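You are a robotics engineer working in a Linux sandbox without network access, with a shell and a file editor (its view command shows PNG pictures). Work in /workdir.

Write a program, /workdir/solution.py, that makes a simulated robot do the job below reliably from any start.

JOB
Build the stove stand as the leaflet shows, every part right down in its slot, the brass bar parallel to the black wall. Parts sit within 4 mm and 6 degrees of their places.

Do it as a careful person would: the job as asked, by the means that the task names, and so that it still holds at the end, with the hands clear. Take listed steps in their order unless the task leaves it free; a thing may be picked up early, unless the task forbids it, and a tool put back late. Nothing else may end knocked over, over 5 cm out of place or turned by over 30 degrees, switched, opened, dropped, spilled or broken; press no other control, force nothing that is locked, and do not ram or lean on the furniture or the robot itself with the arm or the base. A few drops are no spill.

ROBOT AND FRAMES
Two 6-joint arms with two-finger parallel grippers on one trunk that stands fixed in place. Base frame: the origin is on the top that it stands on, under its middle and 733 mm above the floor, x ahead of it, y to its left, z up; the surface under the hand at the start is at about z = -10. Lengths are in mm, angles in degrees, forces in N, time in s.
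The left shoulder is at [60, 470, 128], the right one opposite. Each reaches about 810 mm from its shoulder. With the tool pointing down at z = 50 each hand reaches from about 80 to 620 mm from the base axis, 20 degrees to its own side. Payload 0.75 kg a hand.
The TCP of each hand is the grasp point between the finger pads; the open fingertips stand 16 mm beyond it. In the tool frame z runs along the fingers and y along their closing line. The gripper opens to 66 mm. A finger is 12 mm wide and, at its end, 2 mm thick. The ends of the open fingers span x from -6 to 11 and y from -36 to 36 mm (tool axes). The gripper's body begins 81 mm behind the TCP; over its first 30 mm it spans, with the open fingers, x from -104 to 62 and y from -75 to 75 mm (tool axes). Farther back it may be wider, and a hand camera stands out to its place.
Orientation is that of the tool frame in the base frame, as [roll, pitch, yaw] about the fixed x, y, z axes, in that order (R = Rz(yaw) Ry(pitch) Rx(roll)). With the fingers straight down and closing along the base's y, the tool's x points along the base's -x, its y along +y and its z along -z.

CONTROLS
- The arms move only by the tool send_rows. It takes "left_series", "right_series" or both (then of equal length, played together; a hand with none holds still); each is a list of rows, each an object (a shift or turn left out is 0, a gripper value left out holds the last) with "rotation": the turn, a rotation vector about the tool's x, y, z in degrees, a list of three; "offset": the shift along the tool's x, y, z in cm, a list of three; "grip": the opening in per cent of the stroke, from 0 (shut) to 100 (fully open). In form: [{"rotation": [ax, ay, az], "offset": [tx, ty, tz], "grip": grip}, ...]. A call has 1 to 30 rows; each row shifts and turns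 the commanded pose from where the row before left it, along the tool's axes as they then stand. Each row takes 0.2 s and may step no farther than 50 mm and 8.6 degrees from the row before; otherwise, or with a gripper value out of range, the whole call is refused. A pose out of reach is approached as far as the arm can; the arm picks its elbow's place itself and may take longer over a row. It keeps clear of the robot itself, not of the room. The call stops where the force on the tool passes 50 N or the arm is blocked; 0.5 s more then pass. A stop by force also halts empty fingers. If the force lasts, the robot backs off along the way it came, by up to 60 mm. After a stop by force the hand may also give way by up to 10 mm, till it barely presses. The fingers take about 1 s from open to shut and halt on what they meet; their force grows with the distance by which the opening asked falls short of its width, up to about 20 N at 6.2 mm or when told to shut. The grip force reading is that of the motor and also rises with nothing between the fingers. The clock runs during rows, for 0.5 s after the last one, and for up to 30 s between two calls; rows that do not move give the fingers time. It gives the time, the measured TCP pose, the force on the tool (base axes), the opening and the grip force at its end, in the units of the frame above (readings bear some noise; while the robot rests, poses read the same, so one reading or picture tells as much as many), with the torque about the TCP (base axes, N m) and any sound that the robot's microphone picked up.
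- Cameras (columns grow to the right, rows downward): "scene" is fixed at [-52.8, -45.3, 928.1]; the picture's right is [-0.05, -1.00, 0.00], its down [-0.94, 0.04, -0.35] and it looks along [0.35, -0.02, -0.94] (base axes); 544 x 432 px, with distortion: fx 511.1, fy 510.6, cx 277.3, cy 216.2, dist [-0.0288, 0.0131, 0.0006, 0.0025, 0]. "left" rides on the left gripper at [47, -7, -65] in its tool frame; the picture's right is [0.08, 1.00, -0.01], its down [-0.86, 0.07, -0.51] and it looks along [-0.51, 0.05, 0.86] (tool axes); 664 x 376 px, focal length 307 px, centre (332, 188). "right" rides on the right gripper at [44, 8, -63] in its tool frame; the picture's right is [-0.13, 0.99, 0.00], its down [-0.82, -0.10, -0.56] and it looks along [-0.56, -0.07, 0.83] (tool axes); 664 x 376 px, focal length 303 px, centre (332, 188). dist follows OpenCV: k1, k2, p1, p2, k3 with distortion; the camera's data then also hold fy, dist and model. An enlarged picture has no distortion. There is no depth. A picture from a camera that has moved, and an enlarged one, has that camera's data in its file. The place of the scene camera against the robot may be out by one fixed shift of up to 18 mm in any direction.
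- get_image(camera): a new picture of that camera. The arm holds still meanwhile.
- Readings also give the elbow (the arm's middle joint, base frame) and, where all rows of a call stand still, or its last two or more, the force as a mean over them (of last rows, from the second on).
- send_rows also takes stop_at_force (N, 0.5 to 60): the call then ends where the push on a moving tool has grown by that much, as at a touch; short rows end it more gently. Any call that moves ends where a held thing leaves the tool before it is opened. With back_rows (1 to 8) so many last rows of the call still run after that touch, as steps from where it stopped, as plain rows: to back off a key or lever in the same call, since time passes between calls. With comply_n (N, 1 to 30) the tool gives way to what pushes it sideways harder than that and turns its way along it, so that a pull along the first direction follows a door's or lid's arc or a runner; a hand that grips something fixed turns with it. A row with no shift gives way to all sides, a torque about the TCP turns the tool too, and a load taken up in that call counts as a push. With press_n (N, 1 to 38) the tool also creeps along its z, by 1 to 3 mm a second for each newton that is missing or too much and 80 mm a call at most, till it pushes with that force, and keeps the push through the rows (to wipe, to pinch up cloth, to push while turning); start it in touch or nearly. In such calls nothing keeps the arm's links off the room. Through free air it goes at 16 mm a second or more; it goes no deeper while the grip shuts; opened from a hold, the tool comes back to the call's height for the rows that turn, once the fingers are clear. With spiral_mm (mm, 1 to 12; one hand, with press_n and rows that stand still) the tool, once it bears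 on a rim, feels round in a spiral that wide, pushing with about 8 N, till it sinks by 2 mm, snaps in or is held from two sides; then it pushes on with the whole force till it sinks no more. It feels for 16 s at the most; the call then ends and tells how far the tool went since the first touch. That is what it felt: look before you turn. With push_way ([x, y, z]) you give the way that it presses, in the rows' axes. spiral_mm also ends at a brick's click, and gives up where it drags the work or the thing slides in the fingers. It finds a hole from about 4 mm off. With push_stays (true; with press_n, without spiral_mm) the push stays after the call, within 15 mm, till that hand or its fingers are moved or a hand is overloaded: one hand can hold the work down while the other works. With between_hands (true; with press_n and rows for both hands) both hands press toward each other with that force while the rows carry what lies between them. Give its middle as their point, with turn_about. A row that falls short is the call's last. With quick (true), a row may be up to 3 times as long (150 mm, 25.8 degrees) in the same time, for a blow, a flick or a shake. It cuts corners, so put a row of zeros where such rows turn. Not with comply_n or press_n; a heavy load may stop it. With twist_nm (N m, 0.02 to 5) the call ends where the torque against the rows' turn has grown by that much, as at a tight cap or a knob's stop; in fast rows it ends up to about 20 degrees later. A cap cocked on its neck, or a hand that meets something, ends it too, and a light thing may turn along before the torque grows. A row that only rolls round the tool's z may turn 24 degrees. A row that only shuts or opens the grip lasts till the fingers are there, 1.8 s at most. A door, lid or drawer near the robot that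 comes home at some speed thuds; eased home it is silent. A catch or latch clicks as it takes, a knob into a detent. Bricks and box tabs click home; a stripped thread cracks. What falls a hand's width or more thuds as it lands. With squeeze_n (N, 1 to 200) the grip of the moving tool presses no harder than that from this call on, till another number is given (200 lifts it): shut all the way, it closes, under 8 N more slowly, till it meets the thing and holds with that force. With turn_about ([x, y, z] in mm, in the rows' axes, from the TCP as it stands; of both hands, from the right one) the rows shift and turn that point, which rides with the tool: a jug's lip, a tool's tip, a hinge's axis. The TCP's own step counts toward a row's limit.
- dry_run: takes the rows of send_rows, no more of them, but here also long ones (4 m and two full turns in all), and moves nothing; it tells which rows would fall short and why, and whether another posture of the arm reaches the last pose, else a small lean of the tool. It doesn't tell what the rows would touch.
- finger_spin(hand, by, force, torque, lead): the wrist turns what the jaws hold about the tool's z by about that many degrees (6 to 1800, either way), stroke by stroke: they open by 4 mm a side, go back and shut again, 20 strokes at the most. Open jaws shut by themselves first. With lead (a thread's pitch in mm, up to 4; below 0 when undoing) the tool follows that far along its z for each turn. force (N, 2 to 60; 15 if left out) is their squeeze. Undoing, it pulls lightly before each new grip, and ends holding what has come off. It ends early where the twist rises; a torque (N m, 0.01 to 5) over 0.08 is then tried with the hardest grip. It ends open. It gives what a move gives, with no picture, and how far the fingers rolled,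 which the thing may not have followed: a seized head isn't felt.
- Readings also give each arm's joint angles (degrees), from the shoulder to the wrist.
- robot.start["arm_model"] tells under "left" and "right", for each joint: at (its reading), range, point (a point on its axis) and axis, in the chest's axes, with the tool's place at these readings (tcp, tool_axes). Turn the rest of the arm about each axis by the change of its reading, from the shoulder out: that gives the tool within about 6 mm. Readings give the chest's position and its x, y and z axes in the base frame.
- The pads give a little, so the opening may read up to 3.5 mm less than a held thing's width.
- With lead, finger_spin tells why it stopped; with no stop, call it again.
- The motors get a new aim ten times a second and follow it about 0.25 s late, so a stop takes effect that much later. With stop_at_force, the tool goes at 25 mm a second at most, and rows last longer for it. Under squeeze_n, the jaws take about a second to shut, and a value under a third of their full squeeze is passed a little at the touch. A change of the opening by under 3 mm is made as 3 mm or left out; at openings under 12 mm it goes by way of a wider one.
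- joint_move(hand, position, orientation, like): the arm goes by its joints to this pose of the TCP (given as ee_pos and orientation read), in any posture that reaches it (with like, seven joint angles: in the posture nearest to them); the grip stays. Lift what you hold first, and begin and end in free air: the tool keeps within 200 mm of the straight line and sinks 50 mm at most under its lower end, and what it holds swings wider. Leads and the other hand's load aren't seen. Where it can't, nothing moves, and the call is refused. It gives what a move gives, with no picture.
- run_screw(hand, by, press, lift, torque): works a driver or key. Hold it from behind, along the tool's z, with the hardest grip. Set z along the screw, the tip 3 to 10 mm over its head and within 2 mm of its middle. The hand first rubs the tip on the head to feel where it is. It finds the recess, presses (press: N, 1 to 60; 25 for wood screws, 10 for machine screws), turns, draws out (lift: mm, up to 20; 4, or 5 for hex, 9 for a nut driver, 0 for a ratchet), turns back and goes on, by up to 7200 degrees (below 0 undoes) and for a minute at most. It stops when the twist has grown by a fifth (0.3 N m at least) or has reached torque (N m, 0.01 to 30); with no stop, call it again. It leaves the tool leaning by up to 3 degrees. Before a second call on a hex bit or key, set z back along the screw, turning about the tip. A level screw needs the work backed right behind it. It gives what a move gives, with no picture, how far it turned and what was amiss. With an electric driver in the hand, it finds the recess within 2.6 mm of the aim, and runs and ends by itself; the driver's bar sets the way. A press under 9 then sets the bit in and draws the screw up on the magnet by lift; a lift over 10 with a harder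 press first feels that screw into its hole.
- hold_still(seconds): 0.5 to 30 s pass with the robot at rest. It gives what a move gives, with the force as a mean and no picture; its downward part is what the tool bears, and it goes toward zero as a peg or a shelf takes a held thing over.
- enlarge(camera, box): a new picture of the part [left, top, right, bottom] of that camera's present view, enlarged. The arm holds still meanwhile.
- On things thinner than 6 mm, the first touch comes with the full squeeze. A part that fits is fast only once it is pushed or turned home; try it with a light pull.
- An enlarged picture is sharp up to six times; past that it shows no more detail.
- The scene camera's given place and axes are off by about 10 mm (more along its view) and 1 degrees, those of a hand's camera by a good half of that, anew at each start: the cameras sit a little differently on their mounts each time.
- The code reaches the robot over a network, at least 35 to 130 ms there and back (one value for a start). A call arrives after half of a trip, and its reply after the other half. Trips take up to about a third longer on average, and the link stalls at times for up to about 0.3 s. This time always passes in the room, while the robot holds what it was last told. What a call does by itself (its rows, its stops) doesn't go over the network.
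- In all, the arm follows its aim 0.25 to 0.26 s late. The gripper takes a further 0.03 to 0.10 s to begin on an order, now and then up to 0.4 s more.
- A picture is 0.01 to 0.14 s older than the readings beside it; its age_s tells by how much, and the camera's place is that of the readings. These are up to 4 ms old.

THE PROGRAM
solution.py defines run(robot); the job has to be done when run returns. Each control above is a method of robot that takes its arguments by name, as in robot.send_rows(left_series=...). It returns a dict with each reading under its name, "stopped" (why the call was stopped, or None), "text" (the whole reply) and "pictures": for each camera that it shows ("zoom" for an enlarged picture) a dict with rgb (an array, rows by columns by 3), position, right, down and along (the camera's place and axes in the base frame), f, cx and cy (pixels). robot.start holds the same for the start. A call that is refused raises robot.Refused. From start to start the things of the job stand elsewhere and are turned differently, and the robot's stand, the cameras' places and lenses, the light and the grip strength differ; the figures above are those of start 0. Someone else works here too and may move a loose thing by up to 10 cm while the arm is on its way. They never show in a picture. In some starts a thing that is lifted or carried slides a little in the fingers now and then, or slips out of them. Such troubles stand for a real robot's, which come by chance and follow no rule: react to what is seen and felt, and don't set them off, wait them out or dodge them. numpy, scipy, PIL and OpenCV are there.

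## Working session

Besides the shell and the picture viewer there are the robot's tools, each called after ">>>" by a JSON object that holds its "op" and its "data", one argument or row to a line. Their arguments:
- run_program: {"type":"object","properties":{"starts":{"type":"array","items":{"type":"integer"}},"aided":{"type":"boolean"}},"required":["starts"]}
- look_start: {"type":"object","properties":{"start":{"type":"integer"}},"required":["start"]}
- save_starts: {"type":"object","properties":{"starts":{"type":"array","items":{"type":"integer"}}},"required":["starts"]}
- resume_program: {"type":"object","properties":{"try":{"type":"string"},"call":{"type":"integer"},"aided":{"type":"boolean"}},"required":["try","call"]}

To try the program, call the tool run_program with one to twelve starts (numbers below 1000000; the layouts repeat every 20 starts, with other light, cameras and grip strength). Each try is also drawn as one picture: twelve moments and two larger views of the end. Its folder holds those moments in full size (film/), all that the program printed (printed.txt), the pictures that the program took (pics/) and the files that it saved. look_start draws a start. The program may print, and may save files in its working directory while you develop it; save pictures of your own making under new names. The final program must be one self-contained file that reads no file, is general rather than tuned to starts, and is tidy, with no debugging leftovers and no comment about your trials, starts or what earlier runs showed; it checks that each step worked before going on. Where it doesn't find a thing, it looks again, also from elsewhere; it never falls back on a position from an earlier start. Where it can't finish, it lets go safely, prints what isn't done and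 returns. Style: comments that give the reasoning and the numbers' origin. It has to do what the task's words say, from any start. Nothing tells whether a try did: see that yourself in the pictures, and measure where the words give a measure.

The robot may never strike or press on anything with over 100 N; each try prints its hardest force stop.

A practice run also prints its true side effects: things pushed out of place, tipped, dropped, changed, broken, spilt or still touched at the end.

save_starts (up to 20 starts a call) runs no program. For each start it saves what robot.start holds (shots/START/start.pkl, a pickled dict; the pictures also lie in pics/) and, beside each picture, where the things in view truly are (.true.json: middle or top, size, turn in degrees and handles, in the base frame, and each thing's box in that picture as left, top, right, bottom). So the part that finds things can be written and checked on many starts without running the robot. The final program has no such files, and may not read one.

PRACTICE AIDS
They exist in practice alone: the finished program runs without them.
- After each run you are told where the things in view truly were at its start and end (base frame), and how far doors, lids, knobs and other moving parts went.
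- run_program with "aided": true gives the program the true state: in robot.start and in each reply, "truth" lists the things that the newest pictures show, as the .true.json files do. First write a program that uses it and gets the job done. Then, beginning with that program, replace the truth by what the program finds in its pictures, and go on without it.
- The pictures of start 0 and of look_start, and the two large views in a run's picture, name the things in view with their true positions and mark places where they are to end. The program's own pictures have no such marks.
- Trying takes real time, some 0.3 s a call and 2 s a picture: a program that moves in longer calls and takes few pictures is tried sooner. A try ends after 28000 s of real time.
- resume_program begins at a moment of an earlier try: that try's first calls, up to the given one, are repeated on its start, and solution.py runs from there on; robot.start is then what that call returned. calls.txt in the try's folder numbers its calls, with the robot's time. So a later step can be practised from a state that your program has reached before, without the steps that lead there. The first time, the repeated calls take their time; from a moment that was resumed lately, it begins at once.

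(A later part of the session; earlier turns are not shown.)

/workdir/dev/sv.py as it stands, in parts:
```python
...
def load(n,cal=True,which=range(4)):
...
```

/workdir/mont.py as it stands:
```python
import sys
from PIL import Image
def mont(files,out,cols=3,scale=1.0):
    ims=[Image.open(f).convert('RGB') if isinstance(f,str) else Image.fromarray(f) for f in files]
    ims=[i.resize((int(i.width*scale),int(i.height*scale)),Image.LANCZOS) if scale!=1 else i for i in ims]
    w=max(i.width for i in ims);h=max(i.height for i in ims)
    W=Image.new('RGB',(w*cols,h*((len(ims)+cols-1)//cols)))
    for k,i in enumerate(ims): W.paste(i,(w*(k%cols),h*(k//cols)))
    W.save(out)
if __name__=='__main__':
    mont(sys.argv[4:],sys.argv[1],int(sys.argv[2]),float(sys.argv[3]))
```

```bash
cd /workdir && cut -c1-200 runs/023_start74/log.txt | tail -50; ls runs/023_start74/ov | tail -12
```

```text
[35]     sight [ 3.69  1.8  -2.68  0.1  -1.88  0.77] sup 0.99 343
[35] route right 0 22 30
[37]     sight [-0.74 -4.11  6.41  1.7  -1.95  0.73] sup 1.0 267
[37] route right 0 22 30
[39]     sight [ 1.64 -1.25  2.76  2.35 -0.86  1.24] sup 0.99 270
[39] route right 0 22 30
[42]     sight [-0.62 -0.78  1.31  1.64  0.32  1.37] sup 1.0 272
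[42] route right 0 22 30
[44]     sight [ 3.   -0.89 -2.23  0.61  1.18  1.48] sup 0.99 264
[44] joints 12 [ 213.99 -113.07   -3.53   33.57    0.03] [0.33 0.37 0.29 0.66 0.46 0.31]
[44] route right 0 22 30
[45] route left 0 22 30
[47] route left 0 22 30
[49] route left 0 22 30
[51] route left 0 22 30
[53] route left 0 22 30
[54] route right 0 22 30
[56] route right 0 22 30
[58] route right 0 22 30
[60] route right 0 22 30
[62] candidate plate holder 0.59 [ 263. -345.] 81.0
[62] route right 0 22 30
[64]     plate holder [-14.51  -6.66  -2.69  -0.63   0.05  -2.06] sup 0.69 146
[64]     plate holder [-1.82 -7.37 -2.41 -0.57 -0.08 -1.95] sup 0.59 142
[64]     plate holder [-15.34  -7.65  -2.63  -0.64  -0.14  -1.93] sup 0.6 146
[64]     plate holder [-7.75 -8.12 -2.3  -0.56 -0.11 -1.92] sup 0.49 121
[64]     plate holder [-22.7   -8.09  -2.26  -0.55  -0.1   -1.93] sup 0.5 122
[64]     plate holder [-23.1   -8.83  -2.47  -0.6   -0.    -2.03] sup 0.49 127
[64]     plate holder [-0.39 -9.35 -1.5  -0.43 -0.23 -1.89] sup 0.43 106
[64]     plate holder [-15.44  -9.28  -1.42  -0.42  -0.25  -1.89] sup 0.43 107
[64]     plate holder [  7.76 -10.48  -0.61  -0.41  -0.74  -1.81] sup 0.42 101
[64] candidate post holder 0.61 [ 227. -363.] 168.0
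[64] route right 0 22 30
[66]     post holder [24.4   6.89  3.57 -0.   -0.27  1.09] sup 0.48 59
[66]     post holder [32.31  4.05  1.03 -0.25 -0.4   0.83] sup 0.6 78
[66]     post holder [17.91  4.16  0.8  -0.14 -0.3   0.85] sup 0.62 81
[66]     post holder [ 5.63 10.87  0.02 -0.15 -0.    1.22] sup 0.48 64
[66]     post holder [ 4.12  4.47  0.62 -0.13 -0.58  0.76] sup 0.58 92
[66]     post holder [-5.64 11.89 -2.29 -0.1  -0.    1.02] sup 0.48 80
[66]     post holder [-20.14  12.    -2.81  -0.11  -0.1    1.  ] sup 0.47 79
[66]     post holder [20.53  5.39  0.87 -0.15  0.35  1.07] sup 0.62 108
[66]     post holder [ 5.8   5.47  0.64 -0.13  0.3   1.08] sup 0.61 107
[66] leaflet 0.54 [ 521. -174.] -88.0 [np.int64(-307), np.int64(184)]
[66] route right 0 22 30
[68]     plate holder [-1.68 -0.92  0.34 -0.12 -0.06  0.01] sup 0.61 129
[68] route right 0 22 30
[70]     plate holder [-5.83 -0.35  0.52 -0.36  0.11 -0.12] sup 0.57 119
[70] route right 0 22 30
[73]     plate holder [-1.76  1.62  1.36 -0.1  -0.17  0.13] sup 0.57 112
[73] route right 0 22 30
0031_sight0.jpg
0033_sight0.jpg
0035_sight0.jpg
0037_sight0.jpg
0039_sight0.jpg
0042_sight0.jpg
0044_sight0.jpg
0064_plate_holder0.jpg
0066_post_holder0.jpg
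0068_plate_holder0.jpg
0070_plate_holder0.jpg
0073_plate_holder0.jpg
```

```bash
cd /workdir && python3 mont.py pics/m74.png 2 1 runs/023_start74/ov/0064_plate_holder0.jpg runs/023_start74/ov/0066_post_holder0.jpg runs/023_start74/ov/0070_plate_holder0.jpg shots/14/pics/000_scene.png; python3 mont.py pics/m75.png 2 1 runs/023_start75/ov/0100_foot0.jpg runs/023_start75/ov/0101_foot0.jpg runs/023_start75/ov/0101_dish0.jpg runs/023_start75/ov/0101_dish1.jpg; cut -c1-200 runs/023_start75/log.txt | sed -n '151,200p'; ls runs/023_start74/pics | tail -22 | tr '\n' ' '
```

```text
[119]     dish [-0.1   0.6   0.03 -1.52  0.42  0.  ] sup 0.81 169
[119]     dish [-0.02  0.9   8.32 -0.97  0.07 -0.  ] sup 0.83 171
[119] grip dish [-1.67  1.18 -3.6   1.47  0.86  0.41] [0.83, 0.81, 0.83]
[120]   align [0.99 0.16 0.03] 1.59 1.27
[121]   align [ 0.26  0.36 -0.16] 0.43 0.41
[121] aligned [-0.32 -0.33  4.43 -0.02 -0.09 -0.16]
[122] ENTRY dish False [-0.05 -0.04 -2.68  0.16  0.13  0.13] [-1.8 -0.7 10.8]
[125]     foot [ 0.08  0.03  0.33 -0.06 -0.01 -0.01] sup 0.98 53
[126]     foot [-1.17 -0.24  0.63  0.02  0.26  0.09] sup 1.0 302
[126]     dish [ 0.04  0.65 -6.76 -1.   -0.02  0.  ] sup 0.8 167
[126]     dish [-0.06  0.7   1.   -1.37  0.16  0.  ] sup 0.85 178
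[126]     dish [-0.13  0.81  8.87 -1.62  0.31  0.  ] sup 0.82 172
[126] grip dish [-1.59  1.22 -3.89  1.32  1.02  0.37] [0.8, 0.85, 0.82]
[126] aligned [-0.07  0.55  7.29 -0.04  0.26  0.08]
[127] ENTRY dish False [-0.47  0.43 -2.22  0.14  0.48  0.36] [-0.3  0.1  8.4]
[130]     foot [-0.02 -0.36 -0.27 -0.08 -0.03 -0.04] sup 1.0 58
[131]     foot [-1.29 -0.13  0.9   0.11  0.29  0.15] sup 0.99 296
[131]     dish [ 0.04  0.59 -7.04 -1.04 -0.16  0.  ] sup 0.84 174
[131]     dish [ 0.01  0.79  0.92 -1.08 -0.17  0.  ] sup 0.83 172
[131]     dish [-0.03  0.99  8.91 -1.08 -0.16  0.  ] sup 0.83 173
[131] grip dish [-1.43  1.19 -4.28  1.04  0.85  0.29] [0.84, 0.83, 0.83]
[132]   align [ 0.7  -0.12  0.07] 0.59 0.87
[133]   align [ 0.26 -0.81 -0.03] 0.61 1.06
[134]   align [ 0.91  1.13 -0.09] 0.13 1.33
[135]   align [ 0.24 -0.64 -0.05] 0.32 0.84
[135] aligned [-0.17  0.67  4.31 -0.01 -0.15 -0.05]
[136] ENTRY dish False [-0.23 -0.03 -1.94 -0.12  0.17  0.32] [-1.3  0.  10.7]
[137] TROUBLE the dish doesn't go in
[138] CHECKPOINT 0 254.3
[138] TROUBLE no arm can bring the dish to its place
[139] CHECKPOINT 0 255.4
[139] TROUBLE no arm can bring the dish to its place
[140] CHECKPOINT 0 256.4
[140] TROUBLE no arm can bring the dish to its place
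[141] CHECKPOINT 0 257.4
[141] TROUBLE no arm can bring the dish to its place
[142] CHECKPOINT 0 258.4
[142] TROUBLE no arm can bring the dish to its place
[143] route left 0 22 30
[144] route right 0 22 30
065_zoom.json 065_zoom.png 067_zoom.json 067_zoom.png 071_zoom.json 071_zoom.png 073_zoom.json 073_zoom.png 076_zoom.json 076_zoom.png 078_zoom.json 078_zoom.png 081_zoom.json 081_zoom.png 083_zoom.json 083_zoom.png 086_zoom.json 086_zoom.png 088_zoom.json 088_zoom.png 092_zoom.json 092_zoom.png 
```

View /workdir/pics/m74.png

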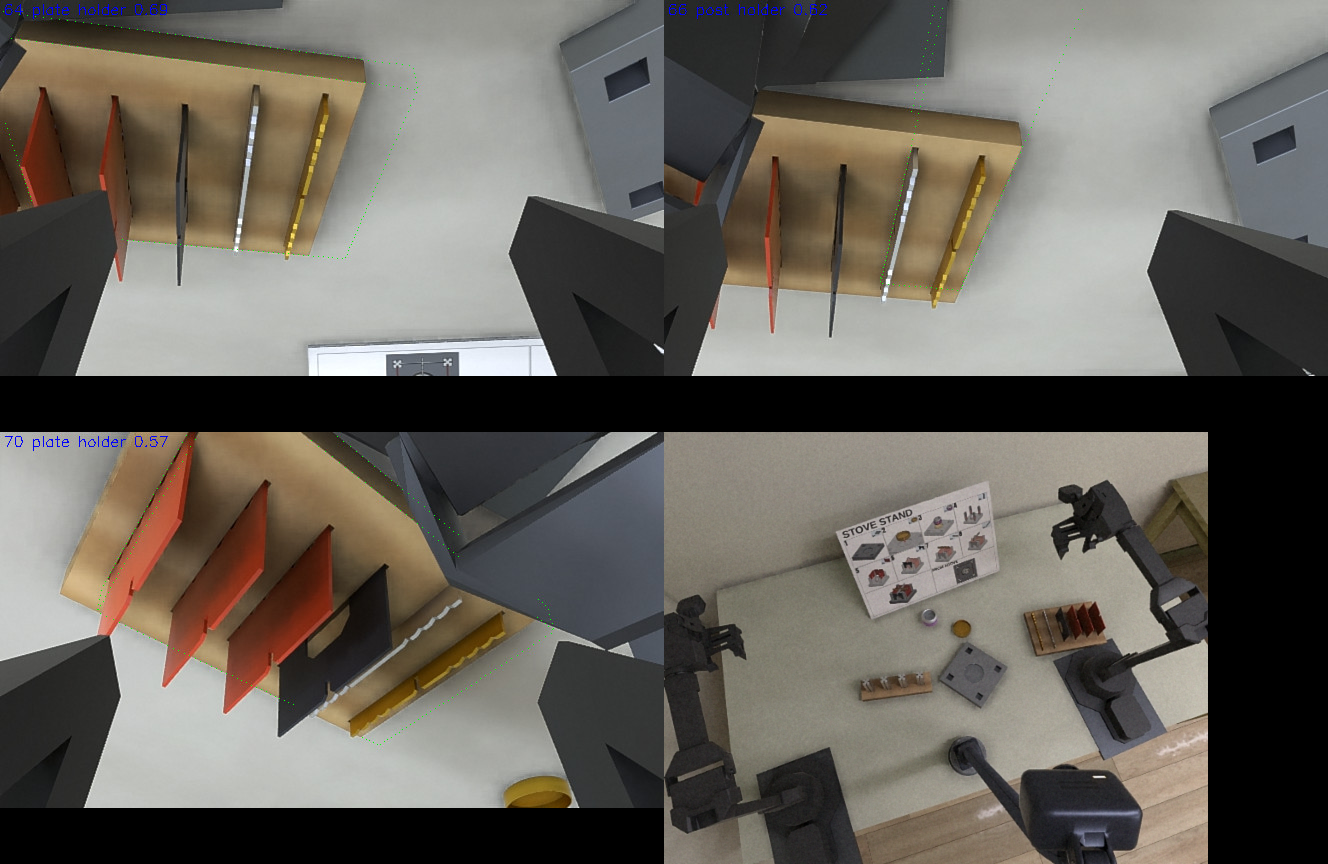

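View /workdir/pics/m75.png

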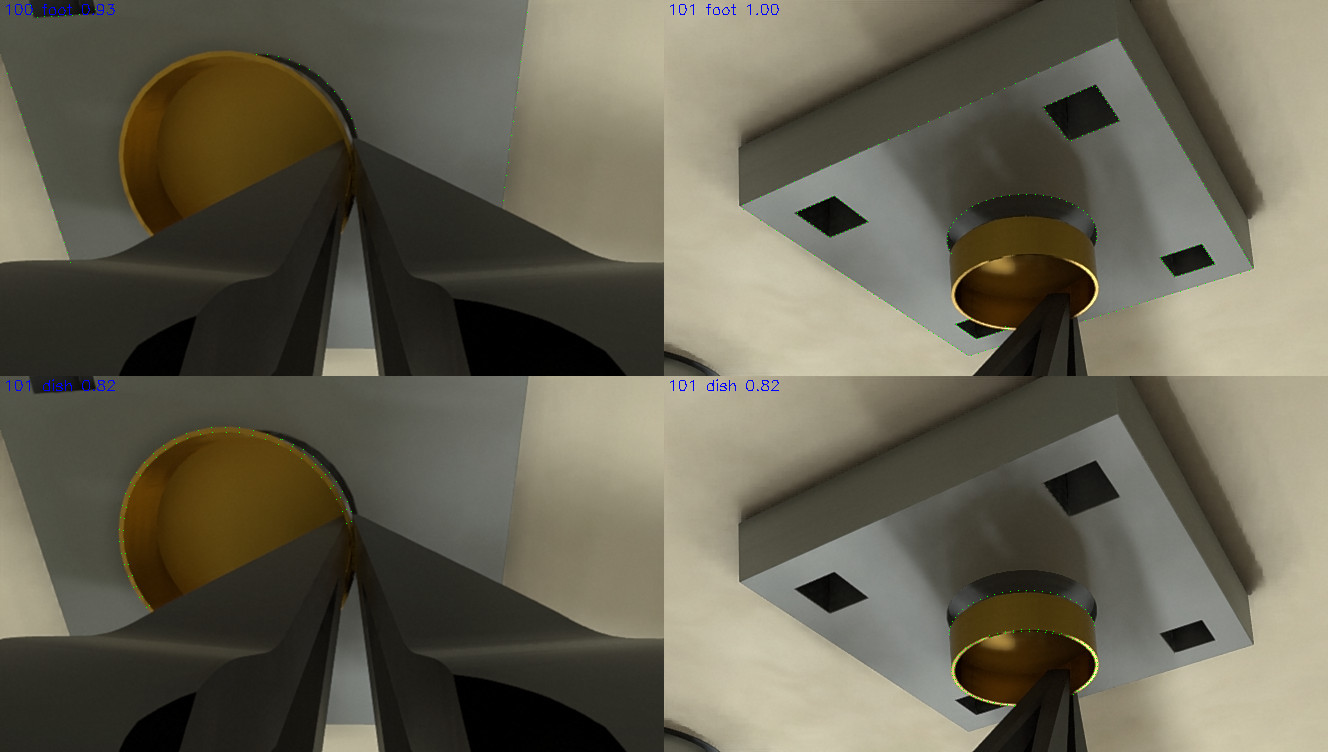

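```bash
cd /workdir && for d in runs/02[13]_start*; do echo "== $d $(grep joints $d/log.txt | cut -c1-70)"; awk '/CHECKPOINT 0/{p=1} /CHECKPOINT 1 /{p=0} p' $d/log.txt | grep -E "foot|shut|grip|ENTRY|down|seated" | head -9 | grep -vE "seated" | cut -c1-110 | sed -n '1p;5p;7,9p'; done 2>&1 | head -130
```

```text
== runs/021_start60 [44] joints 12 [274.14 -65.15  -7.11  10.   -12.97] [0.53 0.68 0.69 1.
[79] shut [-2.22 -0.34  0.01  0.07 -0.27  0.16] 1.0 0.87
[86]     foot [-0.25  0.19 -0.03  0.05  0.08 -0.02] sup 0.99 138
[87] grip [ 0.02  0.03  0.06 -0.07  0.14 -0.  ] [0.77, 0.77]
[95] ENTRY dish True [-0.85 -0.08 -4.79  0.58  0.42  0.26] [ 0.7 -0.2  5.4]
[96]     foot [ 0.12 -0.03 -0.05 -0.04  0.01  0.02] sup 0.96 111
== runs/021_start61 [48] joints 12 [418.14 -88.91 -10.13  -1.34  14.1 ] [0.46 0.68 0.64 0.
[76]     foot [-1.05  0.85 -0.29  0.48  0.03  0.22] sup 0.99 99
[99]     foot [ 0.25 -1.37 -0.33  0.08  0.17  0.96] sup 0.99 243
[116]     foot [-21.97   0.27  -0.76  -0.42   0.1    6.21] sup 0.98 107
[129]     foot [0.23 1.66 0.9  0.27 0.1  0.13] sup 0.98 97
[143]     foot [-4.3   0.54 -0.13  0.1  -0.03  1.08] sup 0.98 87
== runs/021_start63 [44] joints 12 [224.2   64.79  -0.11  76.26   0.71] [0.24 0.16 0.28 0.
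[79] shut [-1.48  1.21 -0.36 -0.03 -0.12  0.06] 1.0 1.01
[85]     foot [-0.33  0.09 -0.26  0.2   0.08 -0.04] sup 0.91 115
[86] grip [ 0.12  0.01 -0.09  0.1   0.05  0.  ] [0.82, 0.82]
[88] ENTRY dish True [ 0.37 -1.1  -5.5  -0.01 -0.11  0.04] [ 1.  -2.7  7.6]
[89]     foot [ 0.02  0.26  0.05  0.02 -0.16  0.05] sup 0.93 96
== runs/021_start65 [44] joints 12 [179.52  61.4   -2.68  20.45  -3.68] [0.34 0.36 0.41 0.
[79] shut [-0.88 -0.5   0.6   0.05 -0.17 -0.11] 0.9 0.96
[85]     foot [ 0.27  0.02 -0.1  -0.09 -0.08  0.06] sup 0.99 115
[86] grip [ 0.11  0.02  0.13 -0.12 -0.45  0.  ] [0.78, 0.78, 0.79]
[87] ENTRY dish True [ 1.03 -0.5  -5.33 -0.1  -0.39  0.13] [ 0.4 -1.   5.8]
[88]     foot [ 0.37 -0.19  0.03 -0.    0.01  0.01] sup 0.95 96
== runs/021_start66 [44] joints 12 [272.5   17.2   -6.5   22.23   1.26] [0.55 0.45 0.29 0.
[79] shut [-0.36 -1.52  0.1  -0.02 -0.22 -0.04] 1.3 1.01
[85]     foot [ 0.4  -0.1  -0.3  -0.02  0.01  0.04] sup 0.99 148
[86] grip [ 0.09  0.01  0.04 -0.02 -0.21 -0.  ] [0.78, 0.78]
[94] ENTRY dish True [ 0.44  0.17 -6.42 -0.49 -0.64  0.01] [ 1.5 -4.3  7. ]
[95]     foot [-0.02 -0.08 -0.26  0.   -0.   -0.07] sup 0.91 120
== runs/021_start67 [44] joints 12 [194.99 -55.89  -0.23  13.33   7.31] [0.35 0.18 0.25 0.
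[79] shut [-1.81 -0.63 -0.48 -0.02 -0.11  0.1 ] 1.3 1.07
[85]     foot [ 0.19 -0.2  -0.07 -0.02 -0.04 -0.06] sup 0.99 123
[86] grip [ 0.04  0.04 -0.06  0.04  0.01  0.  ] [0.81, 0.83]
[89] ENTRY dish True [ 0.02  0.38 -6.33 -0.43  0.19  0.07] [ 0.7 -1.6  2.3]
[90]     foot [ 0.29  0.12 -0.32 -0.03  0.01  0.09] sup 0.97 112
== runs/021_start71 [46] joints 12 [441.91 -67.57  -6.46  65.77  -0.4 ] [0.52 0.52 0.44 0.
[74]     foot [ 1.21 -0.45 -1.18 -0.03  0.1  -0.11] sup 0.99 314
[90]     foot [-7.2  -6.62 -0.8  -0.02  0.11 -5.03] sup 1.0 352
[109] shut [-1.27 -0.18  0.79  0.01 -0.16 -0.25] 1.1 1.0
[112]     foot [-1.01 -0.33 -0.04  0.04 -0.17  0.25] sup 0.99 133
[113]     foot [ 0.89  0.74  0.48 -0.15 -0.07 -0.28] sup 0.96 306
== runs/021_start72 [46] joints 12 [233.17  -0.21  -6.39  15.36  -7.13] [0.41 0.3  0.47 0.
[81] shut [-1.35 -2.19 -0.85  0.53 -0.18  0.05] 1.0 0.93
[88]     foot [ 0.19 -0.15  0.04 -0.05  0.11 -0.03] sup 1.0 99
[89] grip [ 0.07 -0.01 -0.14  0.08 -0.34  0.  ] [0.79, 0.79]
[91] ENTRY dish True [ 0.07 -0.18 -5.9   0.06  0.08 -0.09] [ 0.  -1.   7.9]
[92]     foot [-0.12  0.21 -0.31 -0.03  0.03  0.03] sup 0.98 90
== runs/021_start73 [46] joints 12 [405.9  -63.74  -7.05  86.19  -6.57] [0.34 0.41 0.38 0.
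[81] shut [-0.46 -0.79 -1.05 -0.03 -0.07 -0.28] 0.6 0.93
[87]     foot [ 0.11  0.06  0.05 -0.09 -0.03  0.09] sup 0.99 166
[88] grip [-0.07 -0.22 -0.06 -0.61  0.13  0.  ] [0.78, 0.73]
[91] ENTRY dish True [ 0.13 -0.07 -5.34 -0.07 -0.06  0.07] [1.9 1.8 2.3]
[92]     foot [-0.   -0.26 -0.08 -0.03  0.03 -0.08] sup 0.99 163
== runs/021_start74 [44] joints 12 [ 213.74 -113.39   -3.6    33.55    0.05] [0.38 0.39 0.
[81] shut [-0.89 -0.65  0.63  0.08  0.04 -0.42] 1.2 1.0
[87]     foot [ 0.19 -0.11  0.07  0.04  0.06  0.04] sup 0.97 70
[88] grip [-0.11 -0.19 -0.06 -0.32  0.62  0.  ] [0.8, 0.8, 0.81]
[90] ENTRY dish True [ 0.35  0.59 -5.81 -0.15 -0.22  0.07] [0.6 0.  5.3]
[91]     foot [-0.22  0.12  0.17 -0.13 -0.12  0.11] sup 0.94 50
== runs/021_start76 [46] joints 12 [357.76 -15.82  -1.34  80.7   12.05] [0.31 0.4  0.51 0.
[80] shut [-0.5  -0.94  1.22  0.12 -0.1  -0.02] 1.3 1.12
[86]     foot [ 0.24 -0.64 -0.43 -0.12 -0.01  0.17] sup 0.98 135
[87] grip [ 0.05 -0.17 -0.17 -0.11 -0.14 -0.  ] [0.91, 0.9, 0.9]
[90] ENTRY dish True [ 0.47  0.07 -6.38  0.03  0.21  0.06] [ 0.3 -1.1  1.8]
[91]     foot [ 0.11 -0.01 -0.1   0.   -0.01  0.07] sup 0.98 124
== runs/021_start77 [46] joints 12 [365.44 125.17  -2.77  13.58  -3.25] [0.47 0.48 0.44 0.
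[82] shut [-0.47 -0.12  0.98 -0.03 -0.18 -0.41] 0.6 0.97
[88]     foot [ 0.45 -0.08 -0.31 -0.01 -0.06  0.03] sup 1.0 136
[89] grip [-0.41 -0.    0.36 -0.14  0.66  0.  ] [0.81, 0.82, 0.81]
[91] ENTRY dish True [ 0.36 -0.68 -4.45  0.15 -0.1   0.19] [-0.3  0.2  3.5]
[92]     foot [ 0.12  0.04 -0.03  0.16 -0.01  0.07] sup 0.99 118
== runs/023_start60 [44] joints 12 [274.49 -65.1   -7.49  10.01 -12.9 ] [0.53 0.63 0.73 1.
[92] shut [-1.58 -0.27  0.6   0.09 -0.23 -0.2 ] 1.0 0.87
[98]     foot [ 0.02  0.2  -0.1  -0.02  0.04  0.06] sup 0.96 127
[99] grip dish [-1.45  0.91 -1.56  0.41  1.39  0.05] [0.79, 0.87]
[102] ENTRY dish True [ 0.06 -0.34 -4.33  0.44  0.25  0.13] [ 0.9 -1.5  1.7]
[103]     foot [ 0.17  0.03  0.19 -0.04 -0.02 -0.  ] sup 0.96 111
== runs/023_start61 [48] joints 12 [417.86 -88.82  -9.46  -1.28  14.09] [0.38 0.62 0.67 0.
[95] shut [-2.06  0.74  2.67  0.03 -0.08 -0.52] 0.8 1.14
[101]     foot [ 0.02  0.19 -0.36 -0.   -0.    0.09] sup 0.94 29
[102] grip dish [-1.66 -0.91 -3.   -0.26  0.65 -0.04] [0.8, 0.82, 0.8]
[105] ENTRY dish True [ 0.82 -0.03 -4.22  0.3   0.32  0.29] [0.6 0.5 7.1]
[106] down [ 1.04  0.12 -4.32  0.3   0.22  0.3 ] 6.85 2.52 [ 0.3  0.1 11.9]
== runs/023_start63 [44] joints 12 [224.34  64.92  -0.65  76.26   0.76] [0.25 0.19 0.29 0.
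[92] shut [-1.97 -0.92 -0.13  0.14 -0.2   0.06] 1.0 1.01
[98]     foot [-0.01 -0.35 -0.46  0.2   0.14 -0.16] sup 0.97 115
[99] grip dish [-0.36 -0.55 -0.31 -0.37  0.33  0.  ] [0.73, 0.74]
[101] ENTRY dish True [ 0.52 -0.67 -5.13  0.3  -0.26 -0.07] [-0.1  0.1  5.1]
[102]     foot [-0.13  0.23  0.38 -0.11 -0.16  0.14] sup 0.94 96
== runs/023_start68 [46] joints 12 [343.19  89.8    0.36  11.71 -12.02] [0.49 0.45 0.37 0.
[93] shut [-1.1   0.33  0.04  0.04  0.02 -0.2 ] 0.6 0.88
[99]     foot [-0.    0.18  0.16  0.29  0.05  0.07] sup 0.97 147
[100] grip dish [-0.26  0.78 -0.66  0.14 -0.07  0.  ] [0.76, 0.76]
[102] ENTRY dish True [ 0.06 -0.3  -5.4   0.43 -0.05 -0.1 ] [-0.1  0.6  4.8]
[103]     foot [ 0.17  0.04 -0.32  0.05  0.05 -0.03] sup 1.0 148
== runs/023_start69 [44] joints 12 [213.03  -3.39   0.99   8.11  -8.26] [0.47 0.33 0.43 0.
[91] shut [ 0.04 -1.18 -0.    0.01  0.13 -0.23] 0.6 0.92
[97]     foot [-0.27  0.23 -0.01  0.08 -0.04 -0.14] sup 1.0 159
[98] grip dish [ 0.01  0.5  -0.05  0.   -0.44  0.  ] [0.76, 0.76]
[99] ENTRY dish True [ 0.97 -0.92 -5.8  -0.06 -0.29  0.27] [-0.6  0.8  4.1]
[100]     foot [ 0.09 -0.15 -0.42 -0.04  0.11  0.08] sup 1.0 134
== runs/023_start70 [44] joints 12 [280.34 -30.39  -3.68  20.44 -11.26] [0.35 0.44 0.58 0.
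[90] shut [-1.25  0.46 -0.68  0.03 -0.45  0.07] 0.5 0.89
[96]     foot [-0.04 -0.   -0.28 -0.1   0.09 -0.02] sup 0.99 123
[97] grip dish [-0.06  0.78  0.95  0.36  0.78 -0.  ] [0.76, 0.76]
[99] ENTRY dish True [ 0.51 -0.66 -5.06  0.03 -0.02  0.22] [0.2 0.  7.5]
[100]     foot [0.02 0.13 0.15 0.01 0.02 0.07] sup 0.98 120
== runs/023_start72 [46] joints 12 [232.91   0.02  -6.3   15.41  -7.17] [0.4  0.29 0.46 0.
[93] shut [-1.76 -0.11  0.03  0.29 -0.24  0.23] 1.0 0.93
[100]     foot [ 0.31 -0.02 -0.1  -0.06  0.04  0.  ] sup 0.99 102
[101] grip dish [ 0.16 -0.71  0.78 -0.31 -2.17 -0.01] [0.84, 0.85]
[108] ENTRY dish True [ 0.22 -0.59 -4.21  0.51  0.03  0.02] [ 0.9 -0.5  2.7]
[109]     foot [-0.25 -0.03 -0.08 -0.05  0.05  0.02] sup 0.98 95
== runs/023_start74 [44] joints 12 [ 213.99 -113.07   -3.53   33.57    0.03] [0.33 0.37 0.
== runs/023_start75 [46] joints 12 [270.78  74.15   1.17   7.62  -2.04] [0.45 0.27 0.47 0.
[94] shut [-0.92  2.85  3.36 -0.17 -0.4  -0.21] 1.2 0.98
[100]     foot [-0.15 -0.24 -0.35  0.03  0.01  0.04] sup 0.93 52
[101] grip dish [-1.43  1.15 -4.28  0.78  0.4   0.22] [0.82, 0.81, 0.82]
[103] ENTRY dish False [ 0.74 -0.54 -2.2   0.06  0.05  0.59] [-1.9 -0.2 13.1]
[106]     foot [-0.19  0.25  0.14  0.04  0.02 -0.02] sup 0.95 53
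== runs/023_start77 [46] joints 12 [365.42 125.75  -3.39  13.64  -3.21] [0.51 0.55 0.43 0.
[104] shut [-0.27 -1.33 -0.73  0.33 -0.27 -0.07] 0.9 0.97
[110]     foot [ 0.28 -0.17 -0.2  -0.05 -0.01  0.07] sup 1.0 156
[111] grip dish [-0.55  0.83  0.24  0.56  0.59 -0.  ] [0.81, 0.81]
[112] ENTRY dish True [ 0.12 -0.55 -5.74 -0.04 -0.12  0.09] [ 1.3 -0.4  6.2]
[113]     foot [ 0.06 -0.02 -0.23  0.04 -0.03 -0.03] sup 0.99 151
== runs/023_start78 [44] joints 12 [293.7    2.58  -1.12  77.26  -9.77] [0.38 0.29 0.48 0.
[92] shut [-1.01 -2.42 -0.19  0.39  0.02 -0.1 ] 1.1 0.9
[99]     foot [ 0.11 -0.35 -0.3   0.   -0.12  0.05] sup 0.99 95
```

```bash
cd /workdir && python3 -c "
import cv2,numpy as np
a=cv2.imread('runs/023_start75/ov/0101_dish0.jpg')[30:270,100:380];b=cv2.imread('runs/023_start75/ov/0101_dish1.jpg')[175:345,260:458];c=cv2.imread('runs/023_start75/ov/0101_foot0.jpg')[175:345,260:458]
o=np.hstack([cv2.resize(x,(int(x.shape[1]*600/x.shape[0]),600),interpolation=cv2.INTER_NEAREST) for x in (a,b)]);cv2.imwrite('pics/z75.png',o)"; python3 -c "
import json
for t in json.load(open('/workdir/shots/15/pics/000_scene.true.json')): print(t)
" | cut -c1-200 | head -5
```

```text
time_s
things
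```

View /workdir/pics/z75.png

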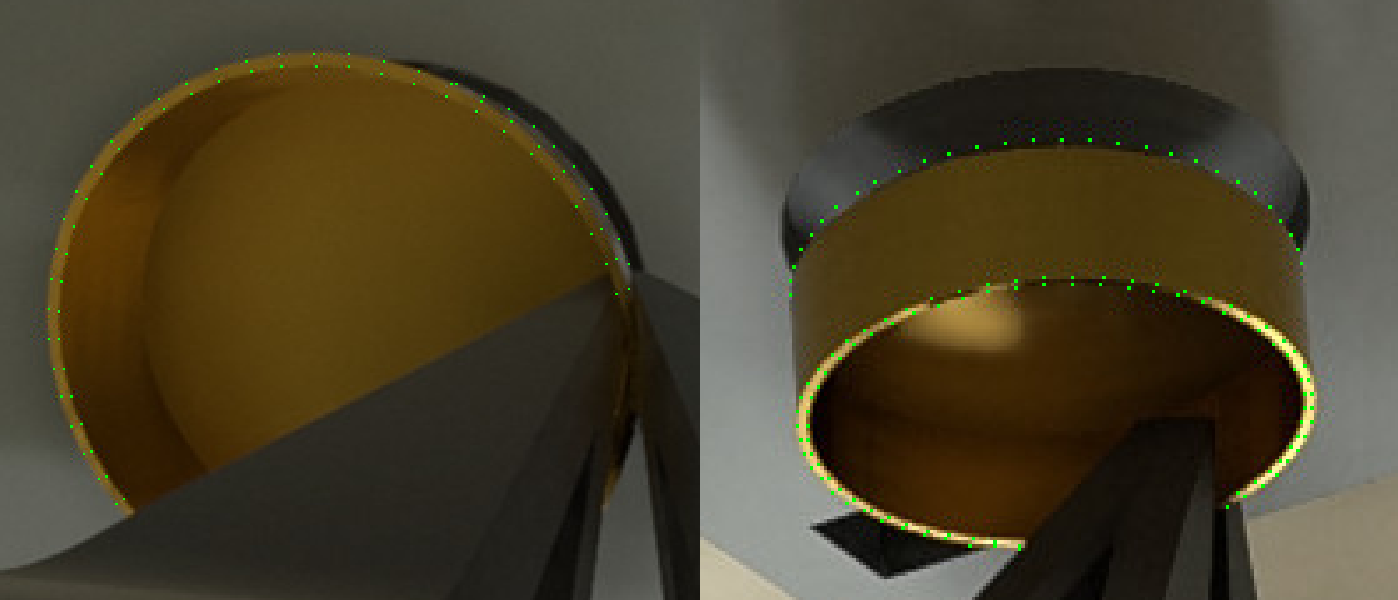

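```bash
cd /workdir && python3 -c "
import json,glob
for n in (15,3,8):
  T=json.load(open(f'/workdir/shots/{n}/pics/000_scene.true.json'))['things']
  s=[t for t in T if t['name']=='cast foot'][0]['size'][0]/150
  seen=set()
  for t in T:
    if t['name'] not in seen: seen.add(t['name']);print(n,t['name'],[round(x/s,2) for x in t['size']])
" | head -24; grep -h " at \[" runs/023_start*/log.txt | awk '{gsub(/[\[\]]/," ");print $3,$4,$5}' | python3 -c "
import sys,numpy as np
a=np.loadtxt(sys.stdin);print(len(a),a.mean(0),a.std(0));print(np.sort(a[:,2]).round(1))"
```

```text
15 cast foot [150.0, 150.0, 24.32]
15 priming dish [57.77, 57.77, 16.22]
15 purple burner [52.7, 52.7, 36.49]
15 grooved post [18.24, 18.24, 93.24]
15 vented wall [94.26, 2.03, 69.93]
15 port wall [94.26, 2.03, 69.93]
15 brass cross bar [127.7, 2.03, 22.3]
15 steel cross bar [127.7, 2.03, 22.3]
15 post holder [209.8, 59.8, 22.3]
15 leaflet [413.51, 219.93, 260.47]
15 plate holder [230.07, 150.0, 20.27]
3 cast foot [150.0, 150.0, 23.68]
3 priming dish [58.22, 58.22, 15.79]
3 purple burner [53.29, 53.29, 36.51]
3 grooved post [17.76, 17.76, 92.76]
3 vented wall [93.75, 1.97, 70.07]
3 port wall [93.75, 1.97, 70.07]
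3 brass cross bar [128.29, 2.96, 21.71]
3 steel cross bar [128.29, 2.96, 21.71]
3 post holder [210.2, 60.2, 21.71]
3 plate holder [229.93, 150.0, 19.74]
3 leaflet [430.26, 215.13, 272.37]
8 cast foot [150.0, 150.0, 23.68]
8 priming dish [57.52, 57.52, 15.79]
123 [-0.63235772 -0.3403252  -0.05162602] [1.04735678 0.90460874 1.36397338]
[-2.1 -2.  -2.  -2.  -1.9 -1.7 -1.6 -1.6 -1.4 -1.3 -1.3 -1.3 -1.2 -1.1
 -1.1 -1.1 -1.1 -1.1 -1.  -1.  -1.  -0.9 -0.9 -0.9 -0.8 -0.8 -0.8 -0.8
 -0.8 -0.8 -0.7 -0.7 -0.7 -0.7 -0.7 -0.7 -0.6 -0.6 -0.6 -0.6 -0.5 -0.5
 -0.5 -0.5 -0.5 -0.5 -0.4 -0.4 -0.4 -0.4 -0.4 -0.4 -0.4 -0.4 -0.3 -0.3
 -0.3 -0.3 -0.3 -0.3 -0.2 -0.2 -0.2 -0.2 -0.2 -0.2 -0.2 -0.2 -0.1 -0.1
 -0.1 -0.1 -0.1 -0.1 -0.  -0.   0.   0.   0.   0.   0.1  0.1  0.1  0.2
  0.2  0.2  0.3  0.3  0.3  0.3  0.4  0.4  0.4  0.4  0.5  0.5  0.5  0.5
  0.6  0.6  0.6  0.7  0.7  0.7  0.7  0.8  0.8  0.8  0.9  1.   1.   1.
  1.   1.1  1.4  1.4  1.5  1.7  1.9  2.3  3.4  5.4  9.9]
```

```bash
cd /workdir && awk -F'[][]' '$2>=138 && $2<=400' runs/023_start61/log.txt | grep -vE "route|^\[[0-9]+\]     |  align" | cut -c1-150 | head -150
```

```text
[141] seated? burner [ 2.28 -0.35  0.22] [ 0.04  0.15 -0.  ]
[141] CHECKPOINT 2 250.0
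[141] stretch 137.94
[141] DRAG 137.94 32.47 428.35 right [-59.33 -59.33  14.83] [-141.91   39.12   -0.19    0.02   -0.14  -40.56]
[149] drag [-2.43 -9.4  -0.7   0.13 -0.08  0.74] [ 0.61 -0.6   0.15 -0.11 -0.43  0.35] [3.1 1.3 6.8]
[150] drag [ -3.75 -19.03  -0.83   0.75  -0.49   2.17] [ 1.68 -0.6   0.15  0.58 -0.35 -0.04] [ 9.2 -1.   9.3]
[151] drag [ -3.56 -27.29  -0.86   0.84  -0.6    2.44] [ 3.27 -0.6   0.15  1.35 -0.15  0.16] [13.6 -4.8  9.5]
[155] stretch 139.83
[155] DRAG 139.83 91.78 282.91 left [-59.33  59.33  14.83] [-40.37  27.67  -0.21  -0.02  -0.     3.54]
[162] drag [-7.9   3.86 -0.   -0.04 -1.81 -0.52] [-0.36 -0.19 -0.41 -0.2   1.12  0.01] [ 15.  -23.5   4. ]
[163] drag [-4.31  7.45 -0.86 -0.2  -1.48 -0.53] [-0.7  -0.19 -0.41 -0.36  2.4  -0.09] [ 3.2 -1.3 -2.2]
[164] drag [ 0.02  9.52 -0.38 -0.24  0.32 -0.94] [-1.15 -0.19 -0.41 -0.55  1.87 -0.01] [ 15.1 -19.4   3.2]
[165] drag [-2.81 12.9  -0.79 -0.23 -0.17 -1.26] [-1.78 -0.19 -0.41 -0.74  1.5   0.04] [ 17.3 -19.9   4.3]
[166] drag [-2.83  9.48 -1.05 -0.21 -0.17 -1.01] [-2.24 -0.19 -0.41 -0.91  1.13  0.15] [ 16.  -16.4   3.9]
[167] drag [-2.79  9.38 -1.04 -0.21 -0.27 -1.  ] [-2.7  -0.19 -0.41 -1.09  0.91  0.27] [ 13.8 -11.6   6.4]
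[171] stretch 96.17
[171] DRAG 96.17 74.71 140.94 right [-59.33  59.33  14.83] [-47.18 -32.1   -0.1   -0.02  -0.05  23.8 ]
[179] drag [-8.78 -2.65  0.63  0.1  -1.48 -0.48] [ 0.17 -0.57  0.05 -0.12  0.59  0.64] [12.4 19.5  3.7]
[180] drag [-6.44 -3.33  0.5   0.22 -0.82 -0.03] [ 0.31 -0.57  0.05  0.06  0.79  0.83] [11.8 19.7  2.8]
[181] drag [-6.74 -4.46  0.28  0.15 -0.83  0.17] [ 0.53 -0.57  0.05  0.18  0.97  1.  ] [13.3 19.2  2.5]
[182] drag [-6.49 -4.6  -0.09  0.18 -0.68  0.62] [ 0.75 -0.57  0.05  0.33  0.98  0.8 ] [13.8 18.3  2.7]
[183] drag [-6.37 -6.46 -0.16  0.21 -0.58  0.88] [ 1.08 -0.57  0.05  0.51  0.9   0.55] [14.4 17.4  3.5]
[184] drag [-6.36 -6.2  -0.53  0.04 -0.84  0.5 ] [ 1.43 -0.57  0.05  0.54  1.11  0.71] [14.9 16.   3.6]
[185] drag [-5.13 -6.11 -0.62  0.05 -0.54  0.63] [ 1.79 -0.57  0.05  0.58  1.12  0.76] [14.8 16.6  2.5]
[186] drag [-5.62 -5.01 -0.94  0.18 -0.37  0.79] [ 2.05 -0.57  0.05  0.75  0.86  0.48] [15.3 14.   2.7]
[187] drag [-5.49 -4.94 -0.94  0.19 -0.47  0.77] [ 2.31 -0.57  0.05  0.91  0.72  0.21] [14.2 12.6  3. ]
[191] stretch 84.81
[191] DRAG 84.81 75.93 248.21 right [-59.33  59.33  14.83] [-15.39   1.49  -0.06  -0.02   0.     4.37]
[198] drag [-7.29 -4.94  0.69  0.09 -1.09  0.84] [ 0.34 -0.58  0.13 -0.11  0.45 -0.13] [ 8.3 13.3  4. ]
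[199] drag [-7.46 -8.87  0.47  0.42 -1.26  0.27] [ 0.8  -0.58  0.13  0.26  1.22  0.21] [ 9.7 13.6  2.3]
[200] drag [-6.   -8.63  0.35  0.41 -0.88  0.41] [ 1.25 -0.58  0.13  0.62  1.67  0.43] [11.8 14.1  0.1]
[204] stretch 83.54
[204] PLAN post right 3.5 32.0
[207] watch 1.91 0.55
[214] at [-4.63  0.45  5.41  0.22 -0.59  0.31]
[214] TROUBLE the fingers don't get round the post
[216] CHECKPOINT 2 382.3
[216] stretch 83.54
[216] DRAG 83.54 36.87 388.77 right [-59.33 -59.33  14.83] [-89.08  87.95  -0.41   0.2   -0.03 -48.5 ]
[224] drag [-2.09 -7.02 -1.51  0.13 -0.24  0.46] [ 0.52 -0.67  0.22 -0.16 -0.26  0.44] [ 1.7 -1.2  8.6]
[225] drag [ -3.4  -16.78  -1.59   0.46  -0.75   1.92] [ 1.61 -0.67  0.22  0.28  0.04  0.4 ] [ 8.7 -1.2  8.6]
[226] drag [ -4.27 -26.59  -1.77   0.77  -0.72   3.17] [ 3.34 -0.67  0.22  1.01  0.21  0.19] [14.4 -2.5  7.8]
[230] stretch 83.24
[230] PLAN post right 3.43 32.0
[233] watch 1.91 1.91
[239] at [-6.77  0.57  9.88  0.78 -1.25  0.16]
[239] TROUBLE the fingers don't get round the post
[241] CHECKPOINT 2 427.8
[241] stretch 83.24
[241] DRAG 83.24 36.56 389.06 right [-59.33 -59.33  14.83] [-89.09  87.93  -0.56   0.23  -0.08 -48.5 ]
[249] drag [ -0.43 -10.29   0.59   0.2   -0.7    0.57] [ 0.73 -0.74  0.67 -0.05  0.32  0.48] [ 2.5 -1.6  3.6]
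[250] drag [ -1.68 -19.86   0.32   0.71  -0.68   1.81] [ 1.99 -0.74  0.67  0.64  0.94  0.64] [11.8  1.   1. ]
[251] drag [ -0.2  -22.35   0.24   0.87  -0.05   1.92] [ 3.39 -0.74  0.67  1.49  0.99  0.84] [15.8 -0.6  4.4]
[252] drag [  1.51 -19.18   0.15   0.54   0.6    3.05] [ 4.65 -0.74  0.67  2.03  0.47  0.11] [15.3 -3.7  6.5]
[253] drag [  1.26 -28.93  -0.03   0.54   0.51   4.4 ] [ 6.63 -0.74  0.67  2.57 -0.04 -0.56] [17.1 -9.   7.3]
[257] stretch 78.82
[257] PLAN post right 3.35 32.0
[260] watch 1.89 1.89
[267] at [-0.52  0.28  0.14  0.12 -0.48 -0.19]
[268] shut [-1.01  0.76  0.24  0.   -0.56 -0.02] 19.9 20.54
[270] watch 1.89 1.89
[272] grip post [ 0.3   0.7  -0.03  0.83  0.71  1.02] [0.81, 0.8, 0.82, 0.69, 0.65]
[275] grip post [0.25 0.73 0.3  0.98 0.7  0.74] [0.83, 0.83, 0.83, 0.85, 0.67]
[277] aligned [-0.05 -0.27  4.37  0.03 -0.24 -0.16]
[278] ENTRY post True [ 0.28  0.39 -6.23  0.16 -0.37  0.03] [0.2 1.9 3.1]
[279] down [  0.07   0.45 -21.29  -0.02  -0.34   0.12] 21.68 0.39 [ 1.9 -0.3  3.1]
[281] home? 0.84 0.79
[281] seated? post [ 0.5  -0.07  0.11] [-0.07 -0.02 -0.05]
[287] seated? post [-0.11  0.19  0.28] [0.36 0.16 0.32]
[287] CHECKPOINT 3 500.0
[287] PLAN post left 3.27 32.0
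[290] watch 1.89 -inf
[298] at [ 1.39 -1.16 -1.87  0.48  0.11 -0.23]
[299] shut [ 3.64 -0.43  0.04  0.25  0.34  0.03] 19.9 20.54
[302] watch 1.89 1.89
[304] grip post [-7.79  1.07  4.75 -2.35  3.7  -3.22] [0.6, 0.69, 0.58, 0.6, 0.55]
[307] grip post [-6.23  0.7   3.8  -1.31  3.79 -2.11] [0.84, 0.84, 0.85, 0.75, 0.74]
[311] aligned [ 0.33 -0.35  4.5   0.27 -0.11 -0.45]
[312] ENTRY post False [ 3.62 -0.53 -2.3   0.04 -0.84 -0.26] [ 0.6 -1.9  9.5]
[316] grip post [-7.62  0.89  3.61 -1.22  5.55 -1.83] [0.83, 0.85, 0.81, 0.75, 0.73]
[321] aligned [ 0.64  0.36  3.8  -0.05 -0.08 -0.03]
[322] ENTRY post False [ 3.48 -0.63 -1.49 -0.19 -0.89 -0.09] [ 0.9 -5.3  9.2]
[326] grip post [-7.62  0.85  4.03 -1.24  6.81 -1.53] [0.86, 0.86, 0.86, 0.76, 0.76]
[328] aligned [-0.59  0.09  4.85  0.14  0.03  0.18]
[329] ENTRY post False [ 0.61 -0.4  -3.05 -0.02 -0.27  0.04] [ 1.  -0.7  5.1]
[333] grip post [-8.37  0.88  3.66 -1.08  5.58 -1.54] [0.85, 0.85, 0.84, 0.76, 0.75]
[341] aligned [ 0.1  -0.76  4.78 -0.31 -0.   -0.22]
[342] ENTRY post False [ 2.88 -1.28 -1.74 -0.53 -0.62 -0.23] [ 0.7 -1.2  6.1]
[346] grip post [-7.64  0.78  2.91 -1.15  5.37 -1.38] [0.84, 0.85, 0.83, 0.79, 0.77]
[347] aligned [-0.31 -0.41  2.86 -0.01  0.26 -0.02]
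[348] ENTRY post False [ 1.76 -0.98 -1.89 -0.15 -0.16  0.07] [ 0.1 -1.3  7.2]
[352] grip post [-8.7   1.06  3.13 -1.14  5.52 -1.43] [0.81, 0.82, 0.81, 0.72, 0.72]
[355] aligned [0.11 0.12 6.48 0.18 0.09 0.27]
[356] ENTRY post False [ 2.44 -0.55 -2.55 -0.04 -0.53  0.33] [-0.1 -0.8  6.3]
[357] TROUBLE the post doesn't go in
[358] CHECKPOINT 3 625.6
[358] PLAN post left 0.01 37.52
[359] watch 2.0 2.0
[361] grip post [-11.48   1.52   5.11  -0.73   7.73  -1.04] [0.77, 0.78, 0.79, 0.67, 0.67]
[364] grip post [-8.54  0.82  3.11 -0.91  5.86 -1.17] [0.86, 0.86, 0.87, 0.76, 0.75]
[370] aligned [-0.15 -0.07  3.09  0.43  0.23 -0.05]
[371] ENTRY post False [ 1.82 -0.56 -1.87  0.28 -0.19 -0.06] [-0.1 -1.1  5.8]
[375] grip post [-7.6   0.87  3.68 -0.79  5.78 -0.92] [0.84, 0.84, 0.85, 0.78, 0.76]
[380] aligned [ 0.2   0.45  4.84  0.14 -0.11 -0.09]
[381] ENTRY post False [ 1.42 -0.26 -2.62 -0.01 -0.53 -0.13] [-0.4 -1.9  6.1]
[385] grip post [-8.43  0.91  2.43 -0.88  3.87 -1.2 ] [0.83, 0.83, 0.82, 0.74, 0.74]
[386] aligned [-0.55 -0.52  2.09  0.36  0.13 -0.04]
[387] ENTRY post False [ 0.88 -0.61 -2.51  0.19 -0.07 -0.12] [ 0.3 -0.8  5.9]
[391] grip post [-7.75  1.13  3.21 -0.77  3.48 -1.21] [0.82, 0.81, 0.81, 0.75, 0.73]
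[392] aligned [ 0.22 -0.14  3.41 -0.37  0.02  0.09]
[393] ENTRY post True [ 0.87 -0.44 -4.46 -0.53 -0.3   0.16] [ 1.4 -3.   3.7]
[394] down [  3.19  -0.31 -15.47  -0.9   -0.86   0.61] 21.68 6.21 [ 0.1 -2.3  6.9]
[395] down [  3.61  -0.43 -20.4   -1.14  -0.89   0.69] 21.68 7.49 [0.  0.9 7.9]
[397] home? 0.73 0.75
[397] seated? post [1.64 0.36 0.24] [-0.51  0.97  1.52]
```

```bash
cd /workdir && cat > dev/grips.py <<'E'
import sys,re,glob,numpy as np
np.set_printoptions(precision=1,suppress=True,linewidth=200)
for f in sorted(glob.glob(f'runs/{sys.argv[1]}_start*/log.txt')):
    shut=None;prev=None
    for l in open(f):
        v=lambda:np.array(re.findall(r'\[([^\]]*)\]',l)[1].split(),float)
        if '] shut' in l: shut=v();prev=-shut
        elif '] grip' in l:
            g=v();d=g-prev;prev=g
            if np.hypot(d[0],d[2])>4 or abs(d[4])>4 or abs(g[1])>1.5: print(f.split('/')[1],l.split()[0],l.split()[2],d,l.split('] [')[-1].strip())
        elif 'seated?' in l:
            if np.linalg.norm(v())>2.2: print(f.split('/')[1],l.strip())
        elif 'home?' in l:
            a,b=map(float,l.split()[2:4])
            if a<max(.55,b-.1): print(f.split('/')[1],l.strip())
E
python3 dev/grips.py 023; grep -E "grip post|ENTRY post|shut" runs/023_start72/log.txt | sed -n '3,14p' | cut -c1-130
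```

```text
023_start60 [305] wall [-5.3 -0.6 -2.   0.2  0.2  0.8] 0.77, 0.79, 0.79, 0.51, 0.45]
023_start61 [111] seated? dish [ 1.21 -0.34  2.41] [ 0.43  0.12 -0.  ]
023_start61 [141] seated? burner [ 2.28 -0.35  0.22] [ 0.04  0.15 -0.  ]
023_start61 [304] post [-4.2  0.6  4.8 -2.1  4.  -3.2] 0.6, 0.69, 0.58, 0.6, 0.55]
023_start61 [361] post [-2.8  0.5  2.   0.4  2.2  0.4] 0.77, 0.78, 0.79, 0.67, 0.67]
023_start61 [542] wall [-1.1  0.1  4.4  0.7  0.1 -0.4] 0.93, 0.95, 0.95, 0.93, 0.5]
023_start68 [299] wall [-1.1 -0.9  5.2 -0.2 -0.4  0. ] 0.73, 0.73, 0.73, 0.73, 0.5]
023_start69 [290] wall [-0.7 -0.1  7.2  0.5 -0.7 -0. ] 0.82, 0.82, 0.81, 0.81, 0.64]
023_start69 [332] home? 0.55 0.76
023_start69 [344] home? 0.57 0.76
023_start69 [375] wall [ 0.  -0.5  4.   0.4 -0.5 -0.3] 0.74, 0.73, 0.74, 0.74, 0.52]
023_start70 [135] burner [ 0.4  0.6  0.3  0.3  4.6 -0.4] 0.9, 0.9, 0.88, 0.41]
023_start70 [300] wall [ 0.4 -0.6  6.4 -0.3  0.7  1. ] 0.74, 0.74, 0.74, 0.75, 0.55, 0.54]
023_start70 [391] wall [ 0.1  0.2  6.  -0.1  0.3 -0. ] 0.75, 0.7, 0.73, 0.7, 0.62]
023_start72 [327] wall [-0.7 -0.3  6.4 -0.5 -0.4 -0.2] 0.77, 0.76, 0.77, 0.76, 0.58]
023_start77 [273] post [-0.8 -0.2 21.4 -1.1 -0.8 -0.7] 0.68, 0.72, 0.72, 0.9, 0.88]
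023_start77 [406] home? 0.51 0.55
023_start77 [434] seated? black wall [-0.74  2.58 -0.28] [-3.47 -0.22  0.01]
[150] shut [-1.39 -0.12 -0.03  0.26 -0.27 -0.2 ] 16.2 16.71
[154] grip post [ 1.76 -0.22 -0.93 -0.76 -0.9   0.59] [0.92, 0.92, 0.92, 0.72, 0.67]
[157] grip post [ 1.57 -0.14 -1.   -0.99 -2.39  0.67] [0.77, 0.82, 0.87, 0.77, 0.68]
[161] ENTRY post False [ 3.31 -0.25 -0.86 -0.4  -0.77  0.3 ] [ 2.  -5.3 13.4]
[165] grip post [ 0.98 -0.1  -1.08 -0.71  0.52  0.6 ] [0.88, 0.88, 0.88, 0.79, 0.77]
[167] ENTRY post False [ 3.93 -0.3  -0.8  -0.07 -0.87  0.1 ] [ 3.  -4.7 13.1]
[171] grip post [ 0.36 -0.07 -1.16 -0.64  3.37  0.28] [0.88, 0.91, 0.9, 0.8, 0.78]
[175] ENTRY post True [ 2.11  0.18 -5.4   0.36 -0.56 -0.  ] [ 0.8 -2.6  1.7]
[193] shut [-0.82 -1.5   0.98  0.29 -0.18  0.12] 16.2 16.71
[197] grip post [ 0.53 -0.14 -2.02 -0.78 -0.54  0.75] [0.89, 0.89, 0.86, 0.78, 0.74]
[200] grip post [ 0.72  0.14 -2.27 -0.59  0.26 -0.51] [0.89, 0.89, 0.88, 0.83, 0.84]
[204] ENTRY post True [ 1.36 -0.16 -4.18  0.01 -0.24  0.23] [ 0.9 -3.1  1.9]
```

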